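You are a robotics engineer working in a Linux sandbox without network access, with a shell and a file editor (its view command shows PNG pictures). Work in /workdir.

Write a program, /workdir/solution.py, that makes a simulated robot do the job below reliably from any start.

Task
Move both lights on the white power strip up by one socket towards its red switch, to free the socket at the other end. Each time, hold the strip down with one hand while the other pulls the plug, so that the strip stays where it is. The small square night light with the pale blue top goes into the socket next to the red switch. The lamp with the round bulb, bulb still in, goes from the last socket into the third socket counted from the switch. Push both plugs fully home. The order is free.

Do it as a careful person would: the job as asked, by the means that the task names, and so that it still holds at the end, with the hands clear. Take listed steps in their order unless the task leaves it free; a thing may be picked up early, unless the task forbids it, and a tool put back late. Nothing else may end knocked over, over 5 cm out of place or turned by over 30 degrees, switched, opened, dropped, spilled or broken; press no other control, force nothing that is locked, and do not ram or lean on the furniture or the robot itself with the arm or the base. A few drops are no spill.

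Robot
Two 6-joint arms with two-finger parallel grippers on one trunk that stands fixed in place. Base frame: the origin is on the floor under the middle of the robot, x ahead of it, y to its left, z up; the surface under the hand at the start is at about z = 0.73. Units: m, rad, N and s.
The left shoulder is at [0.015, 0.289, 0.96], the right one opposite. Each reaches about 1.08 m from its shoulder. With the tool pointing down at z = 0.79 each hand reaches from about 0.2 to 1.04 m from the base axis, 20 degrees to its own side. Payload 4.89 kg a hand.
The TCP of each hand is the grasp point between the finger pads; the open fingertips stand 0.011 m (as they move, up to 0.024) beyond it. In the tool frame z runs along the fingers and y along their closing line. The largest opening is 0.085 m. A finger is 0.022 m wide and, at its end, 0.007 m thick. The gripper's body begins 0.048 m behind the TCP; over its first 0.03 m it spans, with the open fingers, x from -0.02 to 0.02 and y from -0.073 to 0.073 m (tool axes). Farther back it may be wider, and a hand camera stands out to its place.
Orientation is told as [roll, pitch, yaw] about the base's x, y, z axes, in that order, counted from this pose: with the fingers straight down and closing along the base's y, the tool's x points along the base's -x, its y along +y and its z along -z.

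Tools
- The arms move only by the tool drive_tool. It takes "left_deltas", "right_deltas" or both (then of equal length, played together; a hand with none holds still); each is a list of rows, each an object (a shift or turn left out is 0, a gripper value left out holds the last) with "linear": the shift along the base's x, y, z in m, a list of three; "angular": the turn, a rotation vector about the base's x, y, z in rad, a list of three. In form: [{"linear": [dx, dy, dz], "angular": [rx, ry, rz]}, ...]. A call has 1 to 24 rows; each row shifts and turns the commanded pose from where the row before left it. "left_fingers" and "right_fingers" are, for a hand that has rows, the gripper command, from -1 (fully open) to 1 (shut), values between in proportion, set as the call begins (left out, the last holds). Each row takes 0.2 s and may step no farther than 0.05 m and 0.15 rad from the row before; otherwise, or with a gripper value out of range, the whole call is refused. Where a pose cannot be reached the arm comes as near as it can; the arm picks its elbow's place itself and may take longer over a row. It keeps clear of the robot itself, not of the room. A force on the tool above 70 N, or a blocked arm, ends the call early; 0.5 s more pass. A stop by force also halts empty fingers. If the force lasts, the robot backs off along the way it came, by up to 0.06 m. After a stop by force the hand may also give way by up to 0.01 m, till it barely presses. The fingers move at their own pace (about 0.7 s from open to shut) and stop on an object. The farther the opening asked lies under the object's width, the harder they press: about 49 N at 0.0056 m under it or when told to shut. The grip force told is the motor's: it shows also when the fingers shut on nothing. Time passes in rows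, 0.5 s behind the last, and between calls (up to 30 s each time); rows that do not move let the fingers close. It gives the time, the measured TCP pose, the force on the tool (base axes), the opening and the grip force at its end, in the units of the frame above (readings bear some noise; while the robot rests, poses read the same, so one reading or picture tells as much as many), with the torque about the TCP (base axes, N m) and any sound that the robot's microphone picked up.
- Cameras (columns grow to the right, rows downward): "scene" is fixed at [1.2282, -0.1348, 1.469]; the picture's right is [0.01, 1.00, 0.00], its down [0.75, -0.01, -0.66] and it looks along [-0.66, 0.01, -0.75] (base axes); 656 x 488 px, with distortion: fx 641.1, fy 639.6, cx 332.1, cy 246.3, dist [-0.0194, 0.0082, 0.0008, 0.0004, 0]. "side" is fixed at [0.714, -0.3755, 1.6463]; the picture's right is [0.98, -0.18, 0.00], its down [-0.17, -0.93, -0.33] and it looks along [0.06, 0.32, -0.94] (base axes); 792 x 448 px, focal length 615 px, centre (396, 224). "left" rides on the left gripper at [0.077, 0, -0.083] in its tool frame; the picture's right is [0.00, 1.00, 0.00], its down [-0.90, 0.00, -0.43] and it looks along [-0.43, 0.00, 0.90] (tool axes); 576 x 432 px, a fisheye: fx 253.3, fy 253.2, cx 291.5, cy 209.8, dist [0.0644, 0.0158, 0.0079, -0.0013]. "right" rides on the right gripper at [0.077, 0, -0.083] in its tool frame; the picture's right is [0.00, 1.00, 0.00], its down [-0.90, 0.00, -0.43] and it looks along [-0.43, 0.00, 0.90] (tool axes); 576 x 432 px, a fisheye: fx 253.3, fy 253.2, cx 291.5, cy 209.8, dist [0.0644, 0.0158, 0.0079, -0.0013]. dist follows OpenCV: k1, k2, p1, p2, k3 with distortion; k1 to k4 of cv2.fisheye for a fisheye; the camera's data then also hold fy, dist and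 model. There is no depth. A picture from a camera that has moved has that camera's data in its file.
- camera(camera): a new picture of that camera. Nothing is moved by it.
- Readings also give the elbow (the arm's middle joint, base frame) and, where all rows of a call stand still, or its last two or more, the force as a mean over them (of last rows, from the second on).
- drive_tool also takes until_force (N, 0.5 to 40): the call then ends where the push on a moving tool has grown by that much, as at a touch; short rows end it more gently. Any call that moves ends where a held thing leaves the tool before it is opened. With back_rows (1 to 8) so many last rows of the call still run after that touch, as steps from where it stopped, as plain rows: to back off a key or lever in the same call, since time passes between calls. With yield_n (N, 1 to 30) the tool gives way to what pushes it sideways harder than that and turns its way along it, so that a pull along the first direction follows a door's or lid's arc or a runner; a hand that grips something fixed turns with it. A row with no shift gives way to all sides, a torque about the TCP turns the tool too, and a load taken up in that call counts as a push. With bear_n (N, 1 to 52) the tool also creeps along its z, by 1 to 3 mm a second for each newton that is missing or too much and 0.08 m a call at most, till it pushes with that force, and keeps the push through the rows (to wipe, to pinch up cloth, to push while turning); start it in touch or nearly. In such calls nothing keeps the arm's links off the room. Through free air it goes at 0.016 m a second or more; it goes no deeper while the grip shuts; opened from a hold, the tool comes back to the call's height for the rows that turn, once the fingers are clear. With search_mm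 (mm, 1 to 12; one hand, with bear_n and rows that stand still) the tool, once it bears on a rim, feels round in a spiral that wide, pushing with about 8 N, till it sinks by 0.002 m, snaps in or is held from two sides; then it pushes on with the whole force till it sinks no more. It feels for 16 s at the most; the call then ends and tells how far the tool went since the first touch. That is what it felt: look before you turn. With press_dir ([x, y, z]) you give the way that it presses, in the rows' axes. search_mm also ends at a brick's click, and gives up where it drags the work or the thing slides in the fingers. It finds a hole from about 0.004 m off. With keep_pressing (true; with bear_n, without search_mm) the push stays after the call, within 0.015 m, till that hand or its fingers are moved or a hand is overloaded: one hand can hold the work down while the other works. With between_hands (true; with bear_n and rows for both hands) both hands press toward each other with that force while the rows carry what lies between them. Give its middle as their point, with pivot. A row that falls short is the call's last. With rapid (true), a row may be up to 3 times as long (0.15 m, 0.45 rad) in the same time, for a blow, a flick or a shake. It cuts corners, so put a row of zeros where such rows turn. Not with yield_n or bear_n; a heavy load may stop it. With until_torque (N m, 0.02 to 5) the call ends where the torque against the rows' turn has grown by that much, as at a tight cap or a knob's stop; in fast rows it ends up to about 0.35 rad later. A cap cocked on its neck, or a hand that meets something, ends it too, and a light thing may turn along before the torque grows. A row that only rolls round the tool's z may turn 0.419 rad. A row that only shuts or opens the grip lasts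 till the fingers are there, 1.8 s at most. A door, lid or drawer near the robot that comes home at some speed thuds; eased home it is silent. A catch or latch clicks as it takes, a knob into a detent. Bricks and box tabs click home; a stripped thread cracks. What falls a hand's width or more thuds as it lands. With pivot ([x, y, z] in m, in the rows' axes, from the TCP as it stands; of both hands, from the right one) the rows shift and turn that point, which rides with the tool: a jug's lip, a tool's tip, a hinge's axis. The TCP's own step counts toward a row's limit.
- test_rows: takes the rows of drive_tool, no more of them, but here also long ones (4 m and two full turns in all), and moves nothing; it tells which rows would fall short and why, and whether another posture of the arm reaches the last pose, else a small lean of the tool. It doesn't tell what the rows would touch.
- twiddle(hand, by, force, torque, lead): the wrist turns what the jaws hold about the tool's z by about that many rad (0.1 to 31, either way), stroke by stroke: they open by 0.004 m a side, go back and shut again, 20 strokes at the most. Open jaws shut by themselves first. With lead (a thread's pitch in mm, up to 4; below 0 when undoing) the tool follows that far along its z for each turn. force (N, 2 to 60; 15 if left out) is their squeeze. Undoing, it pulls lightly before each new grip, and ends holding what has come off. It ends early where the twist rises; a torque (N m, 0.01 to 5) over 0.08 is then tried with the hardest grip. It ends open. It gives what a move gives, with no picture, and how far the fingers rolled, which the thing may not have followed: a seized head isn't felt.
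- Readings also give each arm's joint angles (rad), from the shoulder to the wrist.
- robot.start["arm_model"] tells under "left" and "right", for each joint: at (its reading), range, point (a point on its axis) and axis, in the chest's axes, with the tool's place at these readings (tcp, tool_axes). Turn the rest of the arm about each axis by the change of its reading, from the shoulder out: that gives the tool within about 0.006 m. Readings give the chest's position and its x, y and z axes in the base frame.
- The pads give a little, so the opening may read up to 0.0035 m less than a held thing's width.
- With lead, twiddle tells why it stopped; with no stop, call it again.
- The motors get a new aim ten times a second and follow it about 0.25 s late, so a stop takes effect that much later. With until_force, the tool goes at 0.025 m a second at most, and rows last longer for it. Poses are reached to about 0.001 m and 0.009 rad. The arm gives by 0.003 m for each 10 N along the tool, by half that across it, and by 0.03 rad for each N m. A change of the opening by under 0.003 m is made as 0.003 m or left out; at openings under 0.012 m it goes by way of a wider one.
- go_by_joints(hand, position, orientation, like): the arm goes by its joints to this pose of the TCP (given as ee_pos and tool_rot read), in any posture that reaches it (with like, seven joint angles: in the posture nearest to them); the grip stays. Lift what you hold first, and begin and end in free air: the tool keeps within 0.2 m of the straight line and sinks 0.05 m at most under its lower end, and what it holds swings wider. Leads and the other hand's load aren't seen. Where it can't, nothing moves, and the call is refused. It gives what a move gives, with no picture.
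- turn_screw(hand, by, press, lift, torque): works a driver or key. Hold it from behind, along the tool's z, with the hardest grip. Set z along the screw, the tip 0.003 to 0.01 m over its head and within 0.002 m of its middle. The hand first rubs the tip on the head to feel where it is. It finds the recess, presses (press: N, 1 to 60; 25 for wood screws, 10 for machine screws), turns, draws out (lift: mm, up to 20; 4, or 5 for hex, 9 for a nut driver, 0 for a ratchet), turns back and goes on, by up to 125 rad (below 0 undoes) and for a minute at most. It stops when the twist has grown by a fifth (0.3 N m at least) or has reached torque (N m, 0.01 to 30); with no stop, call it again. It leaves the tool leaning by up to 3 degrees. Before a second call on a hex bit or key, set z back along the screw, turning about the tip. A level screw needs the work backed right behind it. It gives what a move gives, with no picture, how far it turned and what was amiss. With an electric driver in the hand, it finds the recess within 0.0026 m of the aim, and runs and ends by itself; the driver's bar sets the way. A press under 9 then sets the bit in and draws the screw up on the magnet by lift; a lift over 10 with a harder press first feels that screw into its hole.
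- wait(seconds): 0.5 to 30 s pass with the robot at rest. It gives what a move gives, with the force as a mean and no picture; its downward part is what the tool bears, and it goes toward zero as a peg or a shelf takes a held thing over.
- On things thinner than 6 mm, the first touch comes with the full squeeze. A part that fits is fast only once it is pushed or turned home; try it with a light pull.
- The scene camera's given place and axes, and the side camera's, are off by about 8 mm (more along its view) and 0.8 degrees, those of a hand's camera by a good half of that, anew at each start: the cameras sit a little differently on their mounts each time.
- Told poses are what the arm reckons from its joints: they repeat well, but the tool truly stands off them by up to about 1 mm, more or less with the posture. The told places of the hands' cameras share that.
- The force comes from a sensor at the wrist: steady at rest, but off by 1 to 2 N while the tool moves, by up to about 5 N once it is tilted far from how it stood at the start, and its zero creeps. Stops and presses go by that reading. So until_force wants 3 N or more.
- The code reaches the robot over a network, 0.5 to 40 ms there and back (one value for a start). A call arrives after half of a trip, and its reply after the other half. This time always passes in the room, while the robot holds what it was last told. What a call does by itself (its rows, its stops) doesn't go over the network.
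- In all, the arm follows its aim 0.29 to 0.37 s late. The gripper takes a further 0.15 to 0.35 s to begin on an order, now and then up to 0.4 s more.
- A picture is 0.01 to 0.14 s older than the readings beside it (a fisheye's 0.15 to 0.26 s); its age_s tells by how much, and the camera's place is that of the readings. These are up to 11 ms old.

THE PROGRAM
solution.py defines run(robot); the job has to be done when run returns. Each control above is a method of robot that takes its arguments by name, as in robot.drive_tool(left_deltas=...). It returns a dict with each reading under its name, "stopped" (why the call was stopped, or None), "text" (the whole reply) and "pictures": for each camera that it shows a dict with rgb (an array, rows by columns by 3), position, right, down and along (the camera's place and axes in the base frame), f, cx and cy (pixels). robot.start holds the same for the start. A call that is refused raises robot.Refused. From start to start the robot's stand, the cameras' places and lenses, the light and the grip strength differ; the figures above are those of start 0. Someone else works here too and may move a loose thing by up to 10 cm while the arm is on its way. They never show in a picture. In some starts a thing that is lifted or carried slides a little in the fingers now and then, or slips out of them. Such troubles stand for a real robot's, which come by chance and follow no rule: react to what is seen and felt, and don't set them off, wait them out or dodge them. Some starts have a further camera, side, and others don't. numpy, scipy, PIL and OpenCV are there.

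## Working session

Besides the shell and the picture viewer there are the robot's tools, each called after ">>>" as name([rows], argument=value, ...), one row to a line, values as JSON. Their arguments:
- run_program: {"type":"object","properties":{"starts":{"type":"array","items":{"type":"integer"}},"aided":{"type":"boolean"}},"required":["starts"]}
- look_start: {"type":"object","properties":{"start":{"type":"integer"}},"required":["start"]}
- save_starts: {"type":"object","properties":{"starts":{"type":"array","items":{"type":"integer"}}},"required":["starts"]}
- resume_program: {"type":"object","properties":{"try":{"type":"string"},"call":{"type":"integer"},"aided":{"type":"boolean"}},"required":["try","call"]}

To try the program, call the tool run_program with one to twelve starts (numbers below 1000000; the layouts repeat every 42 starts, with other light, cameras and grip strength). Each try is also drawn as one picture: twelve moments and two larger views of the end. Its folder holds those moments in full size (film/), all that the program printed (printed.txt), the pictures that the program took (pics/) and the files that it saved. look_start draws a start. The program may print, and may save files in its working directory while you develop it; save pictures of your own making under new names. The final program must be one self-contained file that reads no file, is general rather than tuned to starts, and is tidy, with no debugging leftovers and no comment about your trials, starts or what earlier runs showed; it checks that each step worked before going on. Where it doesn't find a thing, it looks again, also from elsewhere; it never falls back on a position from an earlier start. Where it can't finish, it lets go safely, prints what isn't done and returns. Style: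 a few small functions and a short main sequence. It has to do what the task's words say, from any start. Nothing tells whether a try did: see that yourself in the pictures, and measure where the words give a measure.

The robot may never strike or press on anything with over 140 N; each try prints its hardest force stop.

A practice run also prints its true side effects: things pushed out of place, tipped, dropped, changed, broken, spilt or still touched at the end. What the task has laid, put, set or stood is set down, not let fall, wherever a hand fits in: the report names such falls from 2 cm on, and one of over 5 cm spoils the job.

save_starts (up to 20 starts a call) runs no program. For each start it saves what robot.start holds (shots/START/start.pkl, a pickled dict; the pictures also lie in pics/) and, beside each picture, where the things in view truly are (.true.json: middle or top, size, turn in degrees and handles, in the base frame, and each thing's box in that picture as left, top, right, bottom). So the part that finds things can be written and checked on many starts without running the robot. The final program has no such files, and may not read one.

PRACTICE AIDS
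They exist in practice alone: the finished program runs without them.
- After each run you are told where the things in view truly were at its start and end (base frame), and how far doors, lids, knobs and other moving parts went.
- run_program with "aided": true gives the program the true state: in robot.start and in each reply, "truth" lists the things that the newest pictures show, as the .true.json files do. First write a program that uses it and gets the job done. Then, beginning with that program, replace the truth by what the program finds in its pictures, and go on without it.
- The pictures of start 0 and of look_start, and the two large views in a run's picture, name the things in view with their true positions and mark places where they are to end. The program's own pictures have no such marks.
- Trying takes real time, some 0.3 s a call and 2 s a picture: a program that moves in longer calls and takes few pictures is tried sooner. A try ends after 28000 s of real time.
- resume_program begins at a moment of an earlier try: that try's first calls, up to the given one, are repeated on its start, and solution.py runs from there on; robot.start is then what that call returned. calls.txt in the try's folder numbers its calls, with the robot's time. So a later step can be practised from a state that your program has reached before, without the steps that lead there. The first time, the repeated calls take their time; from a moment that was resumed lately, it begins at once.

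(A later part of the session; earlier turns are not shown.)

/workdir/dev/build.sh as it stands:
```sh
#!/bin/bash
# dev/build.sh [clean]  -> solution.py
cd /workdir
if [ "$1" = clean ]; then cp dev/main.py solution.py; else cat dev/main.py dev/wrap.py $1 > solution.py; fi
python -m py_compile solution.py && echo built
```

>>> run_program(starts=[38,39,40], aided=true)

```text
start 38: the program ran to its end; ended at 209 s after 176 calls; force stops 0; side effects: none; picture: runs/019_start38/film.png
truly, at the start (base frame, m): power strip middle [0.825, -0.13, 0.75], turned -90.0 degrees; plug-in night light middle [0.825, -0.13, 0.77], turned -90.0 degrees; plug-in lamp holder middle [0.825, -0.232, 0.783], turned -90.0 degrees; third strip socket middle [0.825, -0.181, 0.733], slid to 0.0 (shut 0.0, open 0.0); led light bulb middle [0.825, -0.232, 0.857], turned -90.0 degrees; yellow tape marker middle [0.688, -0.335, 0.73], turned -173.0 degrees; yellow tape marker middle [0.61, -0.509, 0.73], turned -128.0 degrees; white tape marker middle [0.692, -0.309, 0.73], turned -99.0 degrees; green tape marker middle [0.75, -0.449, 0.73], turned -92.0 degrees; steel nail middle [0.408, -0.013, 0.835], turned -97.0 degrees; white tape marker middle [0.585, -0.529, 0.73], turned -152.0 degrees; white tape marker middle [0.774, -0.325, 0.73], turned -104.0 degrees; green tape marker middle [0.802, -0.367, 0.73], turned -172.0 degrees; frosted plastic glass middle [0.548, 0.041, 0.763], turned -70.0 degrees; yellow tape marker middle [0.808, -0.466, 0.73], turned -135.0 degrees; white tape marker middle [0.722, -0.569, 0.73], turned -173.0 degrees
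truly, at the end (base frame, m): power strip middle [0.826, -0.131, 0.75], turned -90.0 degrees; plug-in night light middle [0.826, -0.08, 0.77], turned -90.0 degrees; plug-in lamp holder middle [0.826, -0.181, 0.783], turned -90.0 degrees; led light bulb middle [0.826, -0.181, 0.857], turned -90.0 degrees; power strip switch middle [0.826, -0.034, 0.772], turned to 12.0 degrees (shut -12.0, open 12.0); blue tape marker middle [0.758, -0.244, 0.73], turned -134.0 degrees; fourth strip socket middle [0.825, -0.233, 0.733], slid to 0.0 (shut 0.0, open 0.0); plastic bowl middle [0.794, 0.226, 0.761], turned -90.0 degrees; crumpled tissue middle [0.943, 0.105, 0.747], its own corners [[0.918, 0.05, 0.752], [0.909, 0.044, 0.759], [1.008, 0.075, 0.739], [1.004, 0.074, 0.734]], 28% lying open; second strip socket middle [0.826, -0.131, 0.733], slid to 0.0 (shut 0.0, open 0.0); deep plastic plate middle [0.962, 0.115, 0.746], turned -90.0 degrees; white tape marker middle [0.774, -0.325, 0.73], turned -104.0 degrees; yellow tape marker middle [0.897, -0.195, 0.73], turned -114.0 degrees; white tape marker middle [0.692, -0.309, 0.73], turned -99.0 degrees; yellow tape marker middle [0.688, -0.335, 0.73], turned -173.0 degrees; wrist strap middle [0.643, -0.1, 0.736]
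truly, parts that move: third strip socket slides from 0 (shut) to 0 (open) mm: 0 at the start, 0 to 0 on the way, 0 at the end; power strip switch turns from -12 (shut) to 12 (open) degrees: 12 at the start, 12 to 12 on the way, 12 at the end; tape lock slider slides from 0 (shut) to 7 (open) mm: 0 at the start, 0 to 0 on the way, 0 at the end; measuring tape hook slides from 0 (shut) to 45 (open) mm: -0 at the start, -0 to -0 on the way, -0 at the end; first strip socket slides from 0 (shut) to 0 (open) mm: 0 at the start, 0 to 0 on the way, -0 at the end; second strip socket slides from 0 (shut) to 0 (open) mm: 0 at the start, 0 to 0 on the way, 0 at the end; fourth strip socket slides from 0 (shut) to 0 (open) mm: 0 at the start, 0 to 0 on the way, 0 at the end
FAULT survey [-0.038  0.072  0.     0.109]
FAULT before NL [ 0.004  0.067  0.    -0.167]
FAULT ('carry', 1, False) [ 0.025 -0.035  0.    -0.072]
FAULT before lamp [-0.039  0.027  0.     0.115]
FAULT ('carry', 1, True) [-0.042  0.014  0.    -0.243]
The night light is in socket 1 and is on.
The lamp is in socket 3 and is on.

start 39: the program ran to its end; ended at 197 s after 176 calls; force stops 0; side effects: none; picture: runs/019_start39/film.png
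truly, at the start (base frame, m): power strip middle [0.825, -0.13, 0.75], turned -90.0 degrees; plug-in night light middle [0.825, -0.13, 0.77], turned -90.0 degrees; plug-in lamp holder middle [0.825, -0.232, 0.783], turned -90.0 degrees; led light bulb middle [0.825, -0.232, 0.857], turned -90.0 degrees; steel nail middle [0.408, -0.014, 0.835], turned -97.0 degrees; yellow tape marker middle [0.688, -0.335, 0.73], turned -173.0 degrees; white tape marker middle [0.692, -0.309, 0.73], turned -99.0 degrees; frosted plastic glass middle [0.548, 0.041, 0.763], turned -70.0 degrees; plastic spoon middle [0.367, 0.204, 0.785], turned -149.0 degrees; yellow tape marker middle [0.609, -0.223, 0.73], turned -101.0 degrees; steel nail middle [0.403, -0.058, 0.835], turned -97.0 degrees; yellow tape marker middle [0.61, -0.509, 0.73], turned -128.0 degrees; steel nail middle [0.385, -0.197, 0.835], turned -97.0 degrees; white tape marker middle [0.774, -0.325, 0.73], turned -104.0 degrees; large plastic mug middle [0.351, 0.21, 0.773], turned 120.0 degrees; green tape marker middle [0.75, -0.449, 0.73], turned -92.0 degrees
truly, at the end (base frame, m): power strip middle [0.824, -0.131, 0.75], turned -91.0 degrees; plug-in night light middle [0.826, -0.079, 0.77], turned -91.0 degrees; plug-in lamp holder middle [0.823, -0.18, 0.783], turned -91.0 degrees; led light bulb middle [0.823, -0.18, 0.857], turned -91.0 degrees; power strip switch middle [0.827, -0.034, 0.772], turned to 12.0 degrees (shut -12.0, open 12.0); fourth strip socket middle [0.822, -0.233, 0.733], slid to 0.0 (shut 0.0, open 0.0); blue tape marker middle [0.758, -0.244, 0.73], turned -134.0 degrees; crumpled tissue middle [0.943, 0.105, 0.747], its own corners [[0.918, 0.05, 0.752], [0.909, 0.044,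 0.759], [1.008, 0.075, 0.739], [1.004, 0.074, 0.734]], 28% lying open; plastic bowl middle [0.794, 0.226, 0.761], turned -90.0 degrees; deep plastic plate middle [0.962, 0.115, 0.746], turned -90.0 degrees; white tape marker middle [0.774, -0.325, 0.73], turned -104.0 degrees; yellow tape marker middle [0.897, -0.196, 0.73], turned -114.0 degrees; white tape marker middle [0.692, -0.309, 0.73], turned -99.0 degrees; wrist strap middle [0.643, -0.1, 0.736]; yellow tape marker middle [0.688, -0.335, 0.73], turned -173.0 degrees; yellow tape marker middle [0.609, -0.223, 0.73], turned -101.0 degrees
truly, parts that move: power strip switch turns from -12 (shut) to 12 (open) degrees: 12 at the start, 12 to 12 on the way, 12 at the end; tape lock slider slides from 0 (shut) to 7 (open) mm: 0 at the start, 0 to 0 on the way, 0 at the end; measuring tape hook slides from 0 (shut) to 45 (open) mm: -0 at the start, -0 to -0 on the way, -0 at the end; second strip socket slides from 0 (shut) to 0 (open) mm: 0.2 at the start, 0.2 to 0.2 on the way, 0.2 at the end; first strip socket slides from 0 (shut) to 0 (open) mm: 0 at the start, 0 to 0 on the way, -0 at the end; third strip socket slides from 0 (shut) to 0 (open) mm: 0 at the start, 0 to 0 on the way, 0 at the end; fourth strip socket slides from 0 (shut) to 0 (open) mm: 0 at the start, 0 to 0 on the way, 0 at the end
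FAULT survey [ 0.007  0.062  0.    -0.031]
FAULT before NL [-0.024  0.041  0.     0.165]
FAULT ('carry', 1, False) [-0.057 -0.001  0.     0.079]
FAULT before lamp [ 0.036 -0.031  0.     0.203]
FAULT ('carry', 1, True) [0.031 0.044 0.    0.183]
The night light is in socket 1 and is on.
The lamp is in socket 3 and is on.

start 40: the program ran to its end; ended at 190 s after 171 calls; force stops 0; side effects: none; picture: runs/019_start40/film.png
truly, at the start (base frame, m): power strip middle [0.825, -0.13, 0.75], turned -90.0 degrees; plug-in night light middle [0.825, -0.13, 0.77], turned -90.0 degrees; plug-in lamp holder middle [0.825, -0.232, 0.783], turned -90.0 degrees; third strip socket middle [0.825, -0.181, 0.733], slid to 0.0 (shut 0.0, open 0.0); led light bulb middle [0.825, -0.232, 0.857], turned -90.0 degrees; frosted plastic glass middle [0.548, 0.041, 0.763], turned -70.0 degrees; yellow tape marker middle [0.688, -0.335, 0.73], turned -173.0 degrees; green tape marker middle [0.75, -0.449, 0.73], turned -92.0 degrees; white tape marker middle [0.692, -0.309, 0.73], turned -99.0 degrees; plastic bowl middle [0.794, 0.226, 0.761], turned -90.0 degrees; white tape marker middle [0.774, -0.325, 0.73], turned -104.0 degrees; green tape marker middle [0.802, -0.367, 0.73], turned -172.0 degrees; tape measure middle [0.601, -0.029, 0.747], turned -143.0 degrees; measuring tape hook middle [0.561, -0.019, 0.747], slid to -0.0 (shut 0.0, open 0.045); yellow tape marker middle [0.808, -0.466, 0.73], turned -135.0 degrees; yellow tape marker middle [0.61, -0.509, 0.73], turned -128.0 degrees
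truly, at the end (base frame, m): power strip middle [0.824, -0.13, 0.75], turned -91.0 degrees; plug-in night light middle [0.825, -0.079, 0.77], turned -90.0 degrees; plug-in lamp holder middle [0.823, -0.181, 0.783], turned -90.0 degrees; led light bulb middle [0.823, -0.181, 0.857], turned -90.0 degrees; power strip switch middle [0.826, -0.034, 0.772], turned to 12.0 degrees (shut -12.0, open 12.0); blue tape marker middle [0.758, -0.244, 0.73], turned -134.0 degrees; fourth strip socket middle [0.822, -0.233, 0.733], slid to 0.0002 (shut 0.0, open 0.0); crumpled tissue middle [0.943, 0.105, 0.747], its own corners [[0.918, 0.05, 0.752], [0.909, 0.044, 0.759], [1.008, 0.075, 0.739], [1.004, 0.074, 0.734]], 28% lying open; plastic bowl middle [0.794, 0.226, 0.761], turned -90.0 degrees; deep plastic plate middle [0.962, 0.115, 0.746], turned -90.0 degrees; white tape marker middle [0.774, -0.325, 0.73], turned -104.0 degrees; yellow tape marker middle [0.897, -0.196, 0.73], turned -114.0 degrees; white tape marker middle [0.692, -0.309, 0.73], turned -99.0 degrees; yellow tape marker middle [0.688, -0.335, 0.73], turned -173.0 degrees; wrist strap middle [0.643, -0.1, 0.736]; yellow tape marker middle [0.609, -0.223, 0.73], turned -101.0 degrees
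truly, parts that move: third strip socket slides from 0 (shut) to 0 (open) mm: 0 at the start, 0 to 0 on the way, 0 at the end; measuring tape hook slides from 0 (shut) to 45 (open) mm: -0 at the start, -0 to -0 on the way, -0 at the end; power strip switch turns from -12 (shut) to 12 (open) degrees: 12 at the start, 12 to 12 on the way, 12 at the end; first strip socket slides from 0 (shut) to 0 (open) mm: 0 at the start, 0 to 0.1 on the way, 0.1 at the end; tape lock slider slides from 0 (shut) to 7 (open) mm: 0 at the start, 0 to 0 on the way, 0 at the end; second strip socket slides from 0 (shut) to 0 (open) mm: 0.2 at the start, 0.2 to 0.2 on the way, 0.2 at the end; fourth strip socket slides from 0 (shut) to 0 (open) mm: 0.2 at the start, 0.2 to 0.2 on the way, 0.2 at the end
FAULT survey [ 0.049 -0.036  0.    -0.21 ]
FAULT before NL [ 0.042 -0.007  0.     0.096]
FAULT ('carry', 1, False) [0.028 0.026 0.    0.173]
FAULT before lamp [-0.044  0.032  0.    -0.111]
FAULT ('carry', 1, True) [ 0.017  0.039  0.    -0.013]
The night light is in socket 1 and is on.
The lamp is in socket 3 and is on.
```

```bash
cd /workdir; cp dev/main.py dev/main_v3.py; dev/build.sh
```

```text
built
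```

>>> run_program(starts=[125,126,127,128,129,130,131,132,133,134,135,136])

```text
start 125: the program ran to its end; ended at 181 s after 160 calls; force stops 0; side effects: none; picture: runs/020_start125/film.png
truly, at the start (base frame, m): power strip middle [0.825, -0.13, 0.75], turned -90.0 degrees; plug-in night light middle [0.825, -0.13, 0.77], turned -90.0 degrees; plug-in lamp holder middle [0.825, -0.232, 0.783], turned -90.0 degrees; steel nail middle [0.408, -0.013, 0.835], turned -97.0 degrees; steel nail middle [0.385, -0.197, 0.835], turned -97.0 degrees; frosted plastic glass middle [0.548, 0.041, 0.763], turned -70.0 degrees; steel nail middle [0.403, -0.057, 0.835], turned -97.0 degrees; steel nail middle [0.391, -0.15, 0.835], turned -97.0 degrees; yellow tape marker middle [0.609, -0.222, 0.73], turned -101.0 degrees; yellow tape marker middle [0.688, -0.335, 0.73], turned -173.0 degrees; white tape marker middle [0.692, -0.309, 0.73], turned -99.0 degrees; measuring tape hook middle [0.561, -0.019, 0.747], slid to -0.0 (shut 0.0, open 0.045); plastic spoon middle [0.367, 0.204, 0.785], turned -149.0 degrees; led light bulb middle [0.825, -0.232, 0.857], turned -90.0 degrees; tape measure middle [0.601, -0.028, 0.747], turned -143.0 degrees; steel nail middle [0.395, -0.103, 0.835], turned -97.0 degrees
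truly, at the end (base frame, m): power strip middle [0.824, -0.131, 0.75], turned -90.0 degrees; plug-in night light middle [0.824, -0.079, 0.77], turned -90.0 degrees; plug-in lamp holder middle [0.823, -0.182, 0.783], turned -90.0 degrees; led light bulb middle [0.823, -0.182, 0.857], turned -90.0 degrees; power strip switch middle [0.824, -0.034, 0.772], turned to 12.0 degrees (shut -12.0, open 12.0); blue tape marker middle [0.758, -0.244, 0.73], turned -134.0 degrees; fourth strip socket middle [0.823, -0.233, 0.733], slid to 0.0 (shut 0.0, open 0.0); crumpled tissue middle [0.943, 0.105, 0.747], its own corners [[0.918, 0.05, 0.752], [0.909, 0.044, 0.759], [1.008, 0.075, 0.739], [1.004, 0.074, 0.734]], 28% lying open; plastic bowl middle [0.794, 0.226, 0.761], turned -90.0 degrees; deep plastic plate middle [0.962, 0.115, 0.746], turned -90.0 degrees; white tape marker middle [0.774, -0.325, 0.73], turned -104.0 degrees; yellow tape marker middle [0.897, -0.195, 0.73], turned -114.0 degrees; white tape marker middle [0.692, -0.309, 0.73], turned -99.0 degrees; yellow tape marker middle [0.688, -0.335, 0.73], turned -173.0 degrees; wrist strap middle [0.643, -0.1, 0.736]; green tape marker middle [0.802, -0.367, 0.73], turned -172.0 degrees
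truly, parts that move: measuring tape hook slides from 0 (shut) to 45 (open) mm: -0 at the start, -0 to -0 on the way, -0 at the end; power strip switch turns from -12 (shut) to 12 (open) degrees: 12 at the start, 12 to 12 on the way, 12 at the end; tape lock slider slides from 0 (shut) to 7 (open) mm: 0 at the start, 0 to 0 on the way, 0 at the end; second strip socket slides from 0 (shut) to 0 (open) mm: 0 at the start, 0 to 0 on the way, 0 at the end; first strip socket slides from 0 (shut) to 0 (open) mm: 0 at the start, 0 to 0 on the way, 0 at the end; fourth strip socket slides from 0 (shut) to 0 (open) mm: 0 at the start, 0 to 0 on the way, 0 at the end
The night light is in socket 1 and is on.
The lamp is in socket 3 and is on.

start 126: the program ran to its end; ended at 182 s after 157 calls; force stops 0; side effects: none; picture: runs/020_start126/film.png
truly, at the start (base frame, m): power strip middle [0.875, -0.13, 0.75], turned -90.0 degrees; plug-in night light middle [0.875, -0.13, 0.77], turned -90.0 degrees; plug-in lamp holder middle [0.875, -0.232, 0.783], turned -90.0 degrees; steel nail middle [0.458, -0.014, 0.835], turned -97.0 degrees; steel nail middle [0.453, -0.058, 0.835], turned -97.0 degrees; frosted plastic glass middle [0.598, 0.041, 0.763], turned -70.0 degrees; steel nail middle [0.445, -0.103, 0.835], turned -97.0 degrees; plastic spoon middle [0.417, 0.204, 0.785], turned -149.0 degrees; measuring tape hook middle [0.611, -0.019, 0.747], slid to -0.0 (shut 0.0, open 0.045); steel nail middle [0.441, -0.15, 0.835], turned -97.0 degrees; tape lock slider middle [0.619, -0.048, 0.747], slid to 0.0 (shut 0.0, open 0.007); tape measure middle [0.651, -0.029, 0.747], turned -143.0 degrees; large plastic mug middle [0.401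, 0.21, 0.773], turned 120.0 degrees; polystyrene foam block middle [0.45, -0.102, 0.776], turned -97.0 degrees; steel nail middle [0.435, -0.197, 0.835], turned -97.0 degrees; yellow tape marker middle [0.66, -0.509, 0.73], turned -128.0 degrees
truly, at the end (base frame, m): power strip middle [0.874, -0.131, 0.75], turned -91.0 degrees; plug-in night light middle [0.875, -0.079, 0.77], turned -90.0 degrees; plug-in lamp holder middle [0.873, -0.181, 0.783], turned -90.0 degrees; led light bulb middle [0.872, -0.181, 0.857], turned -90.0 degrees; power strip switch middle [0.875, -0.034, 0.772], turned to 12.0 degrees (shut -12.0, open 12.0); blue tape marker middle [0.808, -0.244, 0.73], turned -134.0 degrees; fourth strip socket middle [0.872, -0.233, 0.733], slid to 0.0 (shut 0.0, open 0.0); crumpled tissue middle [0.993, 0.105, 0.747], its own corners [[0.968, 0.05, 0.752], [0.959, 0.044, 0.759], [1.058, 0.075, 0.739], [1.054, 0.074, 0.734]], 28% lying open; plastic bowl middle [0.844, 0.226, 0.761], turned -90.0 degrees; deep plastic plate middle [1.012, 0.115, 0.746], turned -90.0 degrees; white tape marker middle [0.824, -0.325, 0.73], turned -104.0 degrees; yellow tape marker middle [0.947, -0.196, 0.73], turned -114.0 degrees; white tape marker middle [0.742, -0.309, 0.73], turned -99.0 degrees; yellow tape marker middle [0.738, -0.335, 0.73], turned -173.0 degrees; wrist strap middle [0.693, -0.1, 0.736]; yellow tape marker middle [0.659, -0.223, 0.73], turned -101.0 degrees
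truly, parts that move: measuring tape hook slides from 0 (shut) to 45 (open) mm: -0 at the start, -0 to -0 on the way, -0 at the end; tape lock slider slides from 0 (shut) to 7 (open) mm: 0 at the start, 0 to 0 on the way, 0 at the end; power strip switch turns from -12 (shut) to 12 (open) degrees: 12 at the start, 12 to 12 on the way, 12 at the end; second strip socket slides from 0 (shut) to 0 (open) mm: 0 at the start, 0 to 0 on the way, 0 at the end; first strip socket slides from 0 (shut) to 0 (open) mm: 0 at the start, 0 to 0 on the way, 0 at the end; fourth strip socket slides from 0 (shut) to 0 (open) mm: 0 at the start, 0 to 0 on the way, 0 at the end
The night light is in socket 1 and is on.
The lamp is in socket 3 and is on.

start 127: the program ran to its end; ended at 187 s after 157 calls; force stops 0; side effects: none; picture: runs/020_start127/film.png
truly, at the start (base frame, m): power strip middle [0.825, -0.18, 0.75], turned -90.0 degrees; plug-in night light middle [0.825, -0.18, 0.77], turned -90.0 degrees; first strip socket middle [0.825, -0.129, 0.733], slid to 0.0 (shut 0.0, open 0.0); plug-in lamp holder middle [0.825, -0.282, 0.783], turned -90.0 degrees; frosted plastic glass middle [0.548, -0.009, 0.763], turned -70.0 degrees; frosted plastic glass middle [0.65, 0.34, 0.763], turned 100.0 degrees; plastic spoon middle [0.367, 0.154, 0.785], turned -149.0 degrees; plastic bowl middle [0.794, 0.176, 0.761], turned -90.0 degrees; large plastic mug middle [0.351, 0.16, 0.773], turned 120.0 degrees; steel nail middle [0.408, -0.064, 0.835], turned -97.0 degrees; measuring tape hook middle [0.561, -0.069, 0.747], slid to -0.0 (shut 0.0, open 0.045); tape measure middle [0.601, -0.079, 0.747], turned -143.0 degrees; led light bulb middle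 [0.825, -0.282, 0.857], turned -90.0 degrees; tape lock slider middle [0.569, -0.098, 0.747], slid to 0.0 (shut 0.0, open 0.007); frosted plastic glass middle [0.62, 0.43, 0.763], turned 60.0 degrees; steel nail middle [0.385, -0.247, 0.835], turned -97.0 degrees
truly, at the end (base frame, m): power strip middle [0.827, -0.179, 0.75], turned -91.0 degrees; plug-in night light middle [0.827, -0.128, 0.77], turned -90.0 degrees; plug-in lamp holder middle [0.826, -0.229, 0.783], turned -90.0 degrees; led light bulb middle [0.826, -0.229, 0.857], turned -90.0 degrees; power strip switch middle [0.828, -0.083, 0.772], turned to 12.0 degrees (shut -12.0, open 12.0); blue tape marker middle [0.758, -0.294, 0.73], turned -134.0 degrees; fourth strip socket middle [0.826, -0.281, 0.733], slid to 0.0 (shut 0.0, open 0.0); crumpled tissue middle [0.943, 0.055, 0.747], its own corners [[0.918, 0.0, 0.752], [0.909, -0.006, 0.759], [1.008, 0.025, 0.739], [1.004, 0.024, 0.734]], 28% lying open; plastic bowl middle [0.794, 0.176, 0.761], turned -90.0 degrees; deep plastic plate middle [0.962, 0.065, 0.746], turned -90.0 degrees; white tape marker middle [0.774, -0.375, 0.73], turned -104.0 degrees; yellow tape marker middle [0.897, -0.246, 0.73], turned -114.0 degrees; white tape marker middle [0.692, -0.359, 0.73], turned -99.0 degrees; yellow tape marker middle [0.688, -0.385, 0.73], turned -173.0 degrees; wrist strap middle [0.643, -0.15, 0.736]; green tape marker middle [0.802, -0.417, 0.73], turned -172.0 degrees
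truly, parts that move: first strip socket slides from 0 (shut) to 0 (open) mm: 0 at the start, 0 to 0.1 on the way, 0.1 at the end; measuring tape hook slides from 0 (shut) to 45 (open) mm: -0 at the start, -0 to -0 on the way, -0 at the end; tape lock slider slides from 0 (shut) to 7 (open) mm: 0 at the start, 0 to 0 on the way, 0 at the end; power strip switch turns from -12 (shut) to 12 (open) degrees: 12 at the start, 12 to 12 on the way, 12 at the end; second strip socket slides from 0 (shut) to 0 (open) mm: 0.1 at the start, 0.1 to 0.1 on the way, 0.1 at the end; fourth strip socket slides from 0 (shut) to 0 (open) mm: 0 at the start, 0 to 0 on the way, 0 at the end
The night light is in socket 1 and is on.
The lamp is in socket 3 and is on.

start 128: the program ran to its end; ended at 181 s after 155 calls; force stops 0; side effects: none; picture: runs/020_start128/film.png
truly, at the start (base frame, m): power strip middle [0.825, -0.13, 0.75], turned -90.0 degrees; plug-in night light middle [0.825, -0.13, 0.77], turned -90.0 degrees; plug-in lamp holder middle [0.825, -0.232, 0.783], turned -90.0 degrees; led light bulb middle [0.825, -0.232, 0.857], turned -90.0 degrees; yellow tape marker middle [0.688, -0.335, 0.73], turned -173.0 degrees; white tape marker middle [0.692, -0.309, 0.73], turned -99.0 degrees; steel nail middle [0.408, -0.014, 0.835], turned -97.0 degrees; white tape marker middle [0.774, -0.325, 0.73], turned -104.0 degrees; green tape marker middle [0.75, -0.449, 0.73], turned -92.0 degrees; yellow tape marker middle [0.609, -0.223, 0.73], turned -101.0 degrees; green tape marker middle [0.802, -0.367, 0.73], turned -172.0 degrees; blue tape marker middle [0.758, -0.244, 0.73], turned -134.0 degrees; frosted plastic glass middle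 [0.548, 0.041, 0.763], turned -70.0 degrees; yellow tape marker middle [0.61, -0.509, 0.73], turned -128.0 degrees; steel nail middle [0.403, -0.058, 0.835], turned -97.0 degrees; yellow tape marker middle [0.808, -0.466, 0.73], turned -135.0 degrees
truly, at the end (base frame, m): power strip middle [0.825, -0.128, 0.75], turned -92.0 degrees; plug-in night light middle [0.827, -0.077, 0.77], turned -91.0 degrees; plug-in lamp holder middle [0.824, -0.179, 0.783], turned -91.0 degrees; led light bulb middle [0.824, -0.179, 0.857], turned -91.0 degrees; power strip switch middle [0.828, -0.032, 0.772], turned to 12.0 degrees (shut -12.0, open 12.0); fourth strip socket middle [0.823, -0.231, 0.733], slid to 0.0002 (shut 0.0, open 0.0); blue tape marker middle [0.758, -0.244, 0.73], turned -134.0 degrees; crumpled tissue middle [0.943, 0.105, 0.747], its own corners [[0.918, 0.05, 0.752], [0.909, 0.044, 0.759], [1.008, 0.075, 0.739], [1.004, 0.074, 0.734]], 28% lying open; plastic bowl middle [0.794, 0.226, 0.761], turned -90.0 degrees; deep plastic plate middle [0.962, 0.115, 0.746], turned -90.0 degrees; white tape marker middle [0.774, -0.325, 0.73], turned -104.0 degrees; yellow tape marker middle [0.897, -0.196, 0.73], turned -114.0 degrees; white tape marker middle [0.692, -0.309, 0.73], turned -99.0 degrees; wrist strap middle [0.643, -0.1, 0.736]; yellow tape marker middle [0.688, -0.335, 0.73], turned -173.0 degrees; yellow tape marker middle [0.609, -0.223, 0.73], turned -101.0 degrees
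truly, parts that move: power strip switch turns from -12 (shut) to 12 (open) degrees: 12 at the start, 12 to 12 on the way, 12 at the end; tape lock slider slides from 0 (shut) to 7 (open) mm: 0 at the start, 0 to 0 on the way, 0 at the end; measuring tape hook slides from 0 (shut) to 45 (open) mm: -0 at the start, -0 to -0 on the way, -0 at the end; second strip socket slides from 0 (shut) to 0 (open) mm: 0 at the start, 0 to 0 on the way, 0 at the end; first strip socket slides from 0 (shut) to 0 (open) mm: 0 at the start, 0 to 0 on the way, 0 at the end; fourth strip socket slides from 0 (shut) to 0 (open) mm: 0.2 at the start, 0.2 to 0.2 on the way, 0.2 at the end
The night light is in socket 1 and is on.
The lamp is in socket 3 and is on.

start 129: the program ran to its end; ended at 174 s after 150 calls; force stops 0; side effects: none; picture: runs/020_start129/film.png
truly, at the start (base frame, m): power strip middle [0.875, -0.13, 0.75], turned -90.0 degrees; plug-in night light middle [0.875, -0.13, 0.77], turned -90.0 degrees; plug-in lamp holder middle [0.875, -0.232, 0.783], turned -90.0 degrees; third strip socket middle [0.875, -0.181, 0.733], slid to 0.0 (shut 0.0, open 0.0); steel nail middle [0.458, -0.013, 0.835], turned -97.0 degrees; plastic spoon middle [0.417, 0.204, 0.785], turned -149.0 degrees; steel nail middle [0.453, -0.057, 0.835], turned -97.0 degrees; frosted plastic glass middle [0.598, 0.041, 0.763], turned -70.0 degrees; large plastic mug middle [0.401, 0.211, 0.773], turned 120.0 degrees; steel nail middle [0.445, -0.103, 0.835], turned -97.0 degrees; measuring tape hook middle [0.611, -0.019, 0.747], slid to -0.0 (shut 0.0, open 0.045); tape measure middle [0.651, -0.028, 0.747], turned -143.0 degrees; tape lock slider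 middle [0.619, -0.047, 0.747], slid to 0.0 (shut 0.0, open 0.007); yellow tape marker middle [0.66, -0.509, 0.73], turned -128.0 degrees; white tape marker middle [0.635, -0.529, 0.73], turned -152.0 degrees; steel nail middle [0.441, -0.15, 0.835], turned -97.0 degrees
truly, at the end (base frame, m): power strip middle [0.875, -0.131, 0.75], turned -91.0 degrees; plug-in night light middle [0.876, -0.079, 0.77], turned -90.0 degrees; plug-in lamp holder middle [0.874, -0.182, 0.783], turned -90.0 degrees; led light bulb middle [0.874, -0.181, 0.857], turned -90.0 degrees; power strip switch middle [0.877, -0.034, 0.772], turned to 12.0 degrees (shut -12.0, open 12.0); blue tape marker middle [0.808, -0.244, 0.73], turned -134.0 degrees; fourth strip socket middle [0.874, -0.233, 0.733], slid to 0.0 (shut 0.0, open 0.0); crumpled tissue middle [0.993, 0.105, 0.747], its own corners [[0.968, 0.05, 0.752], [0.959, 0.044, 0.759], [1.058, 0.075, 0.739], [1.054, 0.074, 0.734]], 28% lying open; plastic bowl middle [0.844, 0.226, 0.761], turned -90.0 degrees; deep plastic plate middle [1.012, 0.115, 0.746], turned -90.0 degrees; white tape marker middle [0.824, -0.325, 0.73], turned -104.0 degrees; yellow tape marker middle [0.947, -0.195, 0.73], turned -114.0 degrees; white tape marker middle [0.742, -0.309, 0.73], turned -99.0 degrees; yellow tape marker middle [0.738, -0.335, 0.73], turned -173.0 degrees; wrist strap middle [0.693, -0.1, 0.736]; green tape marker middle [0.852, -0.367, 0.73], turned -172.0 degrees
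truly, parts that move: third strip socket slides from 0 (shut) to 0 (open) mm: 0 at the start, 0 to 0 on the way, 0 at the end; measuring tape hook slides from 0 (shut) to 45 (open) mm: -0 at the start, -0 to -0 on the way, -0 at the end; tape lock slider slides from 0 (shut) to 7 (open) mm: 0 at the start, 0 to 0 on the way, 0 at the end; power strip switch turns from -12 (shut) to 12 (open) degrees: 12 at the start, 12 to 12 on the way, 12 at the end; second strip socket slides from 0 (shut) to 0 (open) mm: 0.2 at the start, 0.2 to 0.2 on the way, 0.2 at the end; first strip socket slides from 0 (shut) to 0 (open) mm: 0 at the start, 0 to 0 on the way, 0 at the end; fourth strip socket slides from 0 (shut) to 0 (open) mm: 0 at the start, 0 to 0 on the way, 0 at the end
The night light is in socket 1 and is on.
The lamp is in socket 3 and is on.

start 130: the program ran to its end; ended at 167 s after 153 calls; force stops 0; side effects: none; picture: runs/020_start130/film.png
truly, at the start (base frame, m): power strip middle [0.825, -0.18, 0.75], turned -90.0 degrees; plug-in night light middle [0.825, -0.18, 0.77], turned -90.0 degrees; first strip socket middle [0.825, -0.129, 0.733], slid to 0.0 (shut 0.0, open 0.0); plug-in lamp holder middle [0.825, -0.282, 0.783], turned -90.0 degrees; third strip socket middle [0.825, -0.231, 0.733], slid to 0.0 (shut 0.0, open 0.0); steel nail middle [0.385, -0.247, 0.835], turned -97.0 degrees; steel nail middle [0.391, -0.2, 0.835], turned -97.0 degrees; steel nail middle [0.395, -0.153, 0.835], turned -97.0 degrees; steel nail middle [0.403, -0.107, 0.835], turned -97.0 degrees; polystyrene foam block middle [0.4, -0.152, 0.776], turned -97.0 degrees; yellow tape marker middle [0.609, -0.272, 0.73], turned -101.0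 degrees; steel nail middle [0.408, -0.063, 0.835], turned -97.0 degrees; frosted plastic glass middle [0.548, -0.009, 0.763], turned -70.0 degrees; plastic spoon middle [0.367, 0.154, 0.785], turned -149.0 degrees; white tape marker middle [0.692, -0.359, 0.73], turned -99.0 degrees; yellow tape marker middle [0.688, -0.385, 0.73], turned -173.0 degrees
truly, at the end (base frame, m): power strip middle [0.825, -0.18, 0.75], turned -91.0 degrees; plug-in night light middle [0.826, -0.128, 0.77], turned -91.0 degrees; plug-in lamp holder middle [0.824, -0.231, 0.783], turned -91.0 degrees; led light bulb middle [0.824, -0.231, 0.857], turned -91.0 degrees; power strip switch middle [0.827, -0.083, 0.772], turned to 12.0 degrees (shut -12.0, open 12.0); fourth strip socket middle [0.823, -0.282, 0.733], slid to 0.0 (shut 0.0, open 0.0); blue tape marker middle [0.758, -0.294, 0.73], turned -134.0 degrees; crumpled tissue middle [0.943, 0.055, 0.747], its own corners [[0.918, 0.0, 0.752], [0.909, -0.006, 0.759], [1.008, 0.025, 0.739], [1.004, 0.024, 0.734]], 28% lying open; plastic bowl middle [0.794, 0.176, 0.761], turned -90.0 degrees; deep plastic plate middle [0.962, 0.065, 0.746], turned -90.0 degrees; white tape marker middle [0.774, -0.375, 0.73], turned -104.0 degrees; yellow tape marker middle [0.897, -0.245, 0.73], turned -114.0 degrees; white tape marker middle [0.692, -0.359, 0.73], turned -99.0 degrees; yellow tape marker middle [0.688, -0.385, 0.73], turned -173.0 degrees; wrist strap middle [0.643, -0.15, 0.736]; green tape marker middle [0.802, -0.417, 0.73], turned -172.0 degrees
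truly, parts that move: first strip socket slides from 0 (shut) to 0 (open) mm: 0 at the start, 0 to 0 on the way, 0 at the end; third strip socket slides from 0 (shut) to 0 (open) mm: 0 at the start, 0 to 0 on the way, 0 at the end; power strip switch turns from -12 (shut) to 12 (open) degrees: 12 at the start, 12 to 12 on the way, 12 at the end; tape lock slider slides from 0 (shut) to 7 (open) mm: 0 at the start, 0 to 0 on the way, 0 at the end; measuring tape hook slides from 0 (shut) to 45 (open) mm: -0 at the start, -0 to -0 on the way, -0 at the end; second strip socket slides from 0 (shut) to 0 (open) mm: 0 at the start, 0 to 0 on the way, 0 at the end; fourth strip socket slides from 0 (shut) to 0 (open) mm: 0 at the start, 0 to 0 on the way, 0 at the end
The night light is in socket 1 and is on.
The lamp is in socket 3 and is on.

start 131: the program ran to its end; ended at 188 s after 161 calls; force stops 0; side effects: none; picture: runs/020_start131/film.png
truly, at the start (base frame, m): power strip middle [0.825, -0.13, 0.75], turned -90.0 degrees; plug-in night light middle [0.825, -0.13, 0.77], turned -90.0 degrees; plug-in lamp holder middle [0.825, -0.232, 0.783], turned -90.0 degrees; led light bulb middle [0.825, -0.232, 0.857], turned -90.0 degrees; yellow tape marker middle [0.688, -0.335, 0.73], turned -173.0 degrees; plastic spoon middle [0.367, 0.204, 0.785], turned -149.0 degrees; steel nail middle [0.408, -0.014, 0.835], turned -97.0 degrees; white tape marker middle [0.692, -0.309, 0.73], turned -99.0 degrees; frosted plastic glass middle [0.548, 0.041, 0.763], turned -70.0 degrees; green tape marker middle [0.75, -0.449, 0.73], turned -92.0 degrees; yellow tape marker middle [0.61, -0.509, 0.73], turned -128.0 degrees; white tape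 marker middle [0.774, -0.325, 0.73], turned -104.0 degrees; large plastic mug middle [0.351, 0.21, 0.773], turned 120.0 degrees; white tape marker middle [0.585, -0.529, 0.73], turned -152.0 degrees; green tape marker middle [0.802, -0.367, 0.73], turned -172.0 degrees; steel nail middle [0.403, -0.058, 0.835], turned -97.0 degrees
truly, at the end (base frame, m): power strip middle [0.824, -0.13, 0.75], turned -91.0 degrees; plug-in night light middle [0.825, -0.079, 0.77], turned -90.0 degrees; plug-in lamp holder middle [0.824, -0.182, 0.783], turned -90.0 degrees; led light bulb middle [0.824, -0.182, 0.857], turned -90.0 degrees; power strip switch middle [0.826, -0.033, 0.772], turned to 12.0 degrees (shut -12.0, open 12.0); fourth strip socket middle [0.823, -0.232, 0.733], slid to 0.0002 (shut 0.0, open 0.0); blue tape marker middle [0.758, -0.244, 0.73], turned -134.0 degrees; crumpled tissue middle [0.943, 0.105, 0.747], its own corners [[0.918, 0.05, 0.752], [0.909, 0.044, 0.759], [1.008, 0.075, 0.739], [1.004, 0.074, 0.734]], 28% lying open; plastic bowl middle [0.794, 0.226, 0.761], turned -90.0 degrees; deep plastic plate middle [0.962, 0.115, 0.746], turned -90.0 degrees; white tape marker middle [0.774, -0.325, 0.73], turned -104.0 degrees; yellow tape marker middle [0.897, -0.196, 0.73], turned -114.0 degrees; white tape marker middle [0.692, -0.309, 0.73], turned -99.0 degrees; yellow tape marker middle [0.688, -0.335, 0.73], turned -173.0 degrees; wrist strap middle [0.643, -0.1, 0.736]; green tape marker middle [0.802, -0.367, 0.73], turned -172.0 degrees
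truly, parts that move: power strip switch turns from -12 (shut) to 12 (open) degrees: 12 at the start, 12 to 12 on the way, 12 at the end; tape lock slider slides from 0 (shut) to 7 (open) mm: 0 at the start, 0 to 0 on the way, 0 at the end; measuring tape hook slides from 0 (shut) to 45 (open) mm: -0 at the start, -0 to -0 on the way, -0 at the end; second strip socket slides from 0 (shut) to 0 (open) mm: 0.2 at the start, 0.2 to 0.2 on the way, 0.2 at the end; first strip socket slides from 0 (shut) to 0 (open) mm: 0 at the start, 0 to 0 on the way, 0 at the end; fourth strip socket slides from 0 (shut) to 0 (open) mm: 0.2 at the start, 0.2 to 0.2 on the way, 0.2 at the end
The night light is in socket 1 and is on.
The lamp is in socket 3 and is on.

start 132: the program ran to its end; ended at 186 s after 156 calls; force stops 0; side effects: none; picture: runs/020_start132/film.png
truly, at the start (base frame, m): power strip middle [0.875, -0.13, 0.75], turned -90.0 degrees; plug-in night light middle [0.875, -0.13, 0.77], turned -90.0 degrees; plug-in lamp holder middle [0.875, -0.232, 0.783], turned -90.0 degrees; frosted plastic glass middle [0.598, 0.041, 0.763], turned -70.0 degrees; steel nail middle [0.458, -0.013, 0.835], turned -97.0 degrees; measuring tape hook middle [0.611, -0.019, 0.747], slid to -0.0 (shut 0.0, open 0.045); tape measure middle [0.651, -0.028, 0.747], turned -143.0 degrees; steel nail middle [0.453, -0.057, 0.835], turned -97.0 degrees; tape lock slider middle [0.619, -0.047, 0.747], slid to 0.0 (shut 0.0, open 0.007); yellow tape marker middle [0.66, -0.509, 0.73], turned -128.0 degrees; white tape marker middle [0.635, -0.529, 0.73], turned -152.0 degrees; plastic spoon middle [0.417, 0.204, 0.785], turned -149.0 degrees; steel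 nail middle [0.445, -0.103, 0.835], turned -97.0 degrees; yellow tape marker middle [0.738, -0.335, 0.73], turned -173.0 degrees; wrist strap middle [0.693, -0.1, 0.736]; white tape marker middle [0.742, -0.309, 0.73], turned -99.0 degrees
truly, at the end (base frame, m): power strip middle [0.877, -0.13, 0.75], turned -91.0 degrees; plug-in night light middle [0.877, -0.079, 0.77], turned -90.0 degrees; plug-in lamp holder middle [0.877, -0.18, 0.783], turned -90.0 degrees; led light bulb middle [0.877, -0.18, 0.857], turned -90.0 degrees; power strip switch middle [0.878, -0.034, 0.772], turned to 12.0 degrees (shut -12.0, open 12.0); blue tape marker middle [0.808, -0.244, 0.73], turned -134.0 degrees; fourth strip socket middle [0.876, -0.232, 0.733], slid to 0.0001 (shut 0.0, open 0.0); crumpled tissue middle [0.993, 0.105, 0.747], its own corners [[0.968, 0.05, 0.752], [0.959, 0.044, 0.759], [1.058, 0.075, 0.739], [1.054, 0.074, 0.734]], 28% lying open; plastic bowl middle [0.844, 0.226, 0.761], turned -90.0 degrees; second strip socket middle [0.877, -0.13, 0.733], slid to 0.0001 (shut 0.0, open 0.0); deep plastic plate middle [1.012, 0.115, 0.746], turned -90.0 degrees; white tape marker middle [0.824, -0.325, 0.73], turned -104.0 degrees; yellow tape marker middle [0.947, -0.195, 0.73], turned -114.0 degrees; white tape marker middle [0.742, -0.309, 0.73], turned -99.0 degrees; yellow tape marker middle [0.738, -0.335, 0.73], turned -173.0 degrees; wrist strap middle [0.693, -0.1, 0.736]
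truly, parts that move: measuring tape hook slides from 0 (shut) to 45 (open) mm: -0 at the start, -0 to -0 on the way, -0 at the end; tape lock slider slides from 0 (shut) to 7 (open) mm: 0 at the start, 0 to 0 on the way, 0 at the end; power strip switch turns from -12 (shut) to 12 (open) degrees: 12 at the start, 12 to 12 on the way, 12 at the end; second strip socket slides from 0 (shut) to 0 (open) mm: 0.1 at the start, 0.1 to 0.1 on the way, 0.1 at the end; first strip socket slides from 0 (shut) to 0 (open) mm: 0 at the start, 0 to 0.2 on the way, 0.2 at the end; fourth strip socket slides from 0 (shut) to 0 (open) mm: 0.1 at the start, 0.1 to 0.1 on the way, 0.1 at the end
The night light is in socket 1 and is on.
The lamp is in socket 3 and is on.

start 133: the program ran to its end; ended at 164 s after 145 calls; force stops 0; side effects: none; picture: runs/020_start133/film.png
truly, at the start (base frame, m): power strip middle [0.825, -0.18, 0.75], turned -90.0 degrees; plug-in night light middle [0.825, -0.18, 0.77], turned -90.0 degrees; plug-in lamp holder middle [0.825, -0.282, 0.783], turned -90.0 degrees; led light bulb middle [0.825, -0.282, 0.857], turned -90.0 degrees; yellow tape marker middle [0.688, -0.385, 0.73], turned -173.0 degrees; white tape marker middle [0.692, -0.359, 0.73], turned -99.0 degrees; yellow tape marker middle [0.609, -0.272, 0.73], turned -101.0 degrees; white tape marker middle [0.774, -0.375, 0.73], turned -104.0 degrees; steel nail middle [0.385, -0.247, 0.835], turned -97.0 degrees; blue tape marker middle [0.758, -0.294, 0.73], turned -134.0 degrees; green tape marker middle [0.75, -0.499, 0.73], turned -92.0 degrees; yellow tape marker middle [0.61, -0.559, 0.73], turned -128.0 degrees; green tape marker middle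 [0.802, -0.417, 0.73], turned -172.0 degrees; steel nail middle [0.391, -0.2, 0.835], turned -97.0 degrees; frosted plastic glass middle [0.548, -0.009, 0.763], turned -70.0 degrees; white tape marker middle [0.585, -0.579, 0.73], turned -152.0 degrees
truly, at the end (base frame, m): power strip middle [0.825, -0.18, 0.75], turned -91.0 degrees; plug-in night light middle [0.826, -0.129, 0.77], turned -91.0 degrees; plug-in lamp holder middle [0.824, -0.232, 0.783], turned -91.0 degrees; led light bulb middle [0.824, -0.232, 0.857], turned -91.0 degrees; power strip switch middle [0.827, -0.084, 0.772], turned to 12.0 degrees (shut -12.0, open 12.0); blue tape marker middle [0.758, -0.294, 0.73], turned -134.0 degrees; fourth strip socket middle [0.823, -0.283, 0.733], slid to 0.0002 (shut 0.0, open 0.0); crumpled tissue middle [0.943, 0.055, 0.747], its own corners [[0.918, 0.0, 0.752], [0.909, -0.006, 0.759], [1.008, 0.025, 0.739], [1.004, 0.024, 0.734]], 28% lying open; plastic bowl middle [0.794, 0.176, 0.761], turned -90.0 degrees; deep plastic plate middle [0.962, 0.065, 0.746], turned -90.0 degrees; white tape marker middle [0.774, -0.375, 0.73], turned -104.0 degrees; yellow tape marker middle [0.897, -0.245, 0.73], turned -114.0 degrees; white tape marker middle [0.692, -0.359, 0.73], turned -99.0 degrees; yellow tape marker middle [0.688, -0.385, 0.73], turned -173.0 degrees; wrist strap middle [0.643, -0.15, 0.736]; yellow tape marker middle [0.609, -0.272, 0.73], turned -101.0 degrees
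truly, parts that move: power strip switch turns from -12 (shut) to 12 (open) degrees: 12 at the start, 12 to 12 on the way, 12 at the end; tape lock slider slides from 0 (shut) to 7 (open) mm: 0 at the start, 0 to 0 on the way, 0 at the end; measuring tape hook slides from 0 (shut) to 45 (open) mm: -0 at the start, -0 to -0 on the way, -0 at the end; second strip socket slides from 0 (shut) to 0 (open) mm: 0.2 at the start, 0.2 to 0.2 on the way, 0.2 at the end; first strip socket slides from 0 (shut) to 0 (open) mm: 0 at the start, 0 to 0 on the way, 0 at the end; fourth strip socket slides from 0 (shut) to 0 (open) mm: 0.2 at the start, 0.2 to 0.2 on the way, 0.2 at the end
The night light is in socket 1 and is on.
The lamp is in socket 3 and is on.

start 134: the program ran to its end; ended at 162 s after 145 calls; force stops 0; side effects: none; picture: runs/020_start134/film.png
truly, at the start (base frame, m): power strip middle [0.825, -0.13, 0.75], turned -90.0 degrees; plug-in night light middle [0.825, -0.13, 0.77], turned -90.0 degrees; plug-in lamp holder middle [0.825, -0.232, 0.783], turned -90.0 degrees; frosted plastic glass middle [0.548, 0.041, 0.763], turned -70.0 degrees; steel nail middle [0.385, -0.197, 0.835], turned -97.0 degrees; steel nail middle [0.408, -0.013, 0.835], turned -97.0 degrees; measuring tape hook middle [0.561, -0.019, 0.747], slid to -0.0 (shut 0.0, open 0.045); tape measure middle [0.601, -0.028, 0.747], turned -143.0 degrees; steel nail middle [0.391, -0.15, 0.835], turned -97.0 degrees; tape lock slider middle [0.569, -0.047, 0.747], slid to 0.0 (shut 0.0, open 0.007); steel nail middle [0.403, -0.057, 0.835], turned -97.0 degrees; steel nail middle [0.395, -0.103, 0.835], turned -97.0 degrees; yellow tape marker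 middle [0.609, -0.222, 0.73], turned -101.0 degrees; plastic spoon middle [0.367, 0.204, 0.785], turned -149.0 degrees; wrist strap middle [0.643, -0.1, 0.736]; led light bulb middle [0.825, -0.232, 0.857], turned -90.0 degrees
truly, at the end (base frame, m): power strip middle [0.825, -0.131, 0.75], turned -91.0 degrees; plug-in night light middle [0.826, -0.08, 0.77], turned -91.0 degrees; plug-in lamp holder middle [0.824, -0.182, 0.783], turned -91.0 degrees; led light bulb middle [0.824, -0.182, 0.857], turned -91.0 degrees; power strip switch middle [0.827, -0.034, 0.772], turned to 12.0 degrees (shut -12.0, open 12.0); blue tape marker middle [0.758, -0.244, 0.73], turned -134.0 degrees; fourth strip socket middle [0.822, -0.233, 0.733], slid to 0.0002 (shut 0.0, open 0.0); crumpled tissue middle [0.943, 0.105, 0.747], its own corners [[0.918, 0.05, 0.752], [0.909, 0.044, 0.759], [1.008, 0.075, 0.739], [1.004, 0.074, 0.734]], 28% lying open; plastic bowl middle [0.794, 0.226, 0.761], turned -90.0 degrees; deep plastic plate middle [0.962, 0.115, 0.746], turned -90.0 degrees; white tape marker middle [0.774, -0.325, 0.73], turned -104.0 degrees; yellow tape marker middle [0.897, -0.195, 0.73], turned -114.0 degrees; white tape marker middle [0.692, -0.309, 0.73], turned -99.0 degrees; yellow tape marker middle [0.688, -0.335, 0.73], turned -173.0 degrees; wrist strap middle [0.643, -0.1, 0.736]; green tape marker middle [0.802, -0.367, 0.73], turned -172.0 degrees
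truly, parts that move: measuring tape hook slides from 0 (shut) to 45 (open) mm: -0 at the start, -0 to -0 on the way, -0 at the end; tape lock slider slides from 0 (shut) to 7 (open) mm: 0 at the start, 0 to 0 on the way, 0 at the end; power strip switch turns from -12 (shut) to 12 (open) degrees: 12 at the start, 12 to 12 on the way, 12 at the end; second strip socket slides from 0 (shut) to 0 (open) mm: 0 at the start, 0 to 0 on the way, 0 at the end; first strip socket slides from 0 (shut) to 0 (open) mm: 0 at the start, 0 to 0.1 on the way, 0.1 at the end; fourth strip socket slides from 0 (shut) to 0 (open) mm: 0.2 at the start, 0.2 to 0.2 on the way, 0.2 at the end
The night light is in socket 1 and is on.
The lamp is in socket 3 and is on.

start 135: the program ran to its end; ended at 167 s after 152 calls; force stops 0; side effects: none; picture: runs/020_start135/film.png
truly, at the start (base frame, m): power strip middle [0.875, -0.13, 0.75], turned -90.0 degrees; plug-in night light middle [0.875, -0.13, 0.77], turned -90.0 degrees; plug-in lamp holder middle [0.875, -0.232, 0.783], turned -90.0 degrees; steel nail middle [0.435, -0.197, 0.835], turned -97.0 degrees; yellow tape marker middle [0.738, -0.335, 0.73], turned -173.0 degrees; steel nail middle [0.441, -0.15, 0.835], turned -97.0 degrees; yellow tape marker middle [0.659, -0.222, 0.73], turned -101.0 degrees; white tape marker middle [0.742, -0.309, 0.73], turned -99.0 degrees; yellow tape marker middle [0.66, -0.509, 0.73], turned -128.0 degrees; white tape marker middle [0.635, -0.529, 0.73], turned -152.0 degrees; frosted plastic glass middle [0.598, 0.041, 0.763], turned -70.0 degrees; led light bulb middle [0.875, -0.232, 0.857], turned -90.0 degrees; steel nail middle [0.458, -0.013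, 0.835], turned -97.0 degrees; steel nail middle [0.445, -0.103, 0.835], turned -97.0 degrees; green tape marker middle [0.8, -0.449, 0.73], turned -92.0 degrees; plastic spoon middle [0.417, 0.204, 0.785], turned -149.0 degrees
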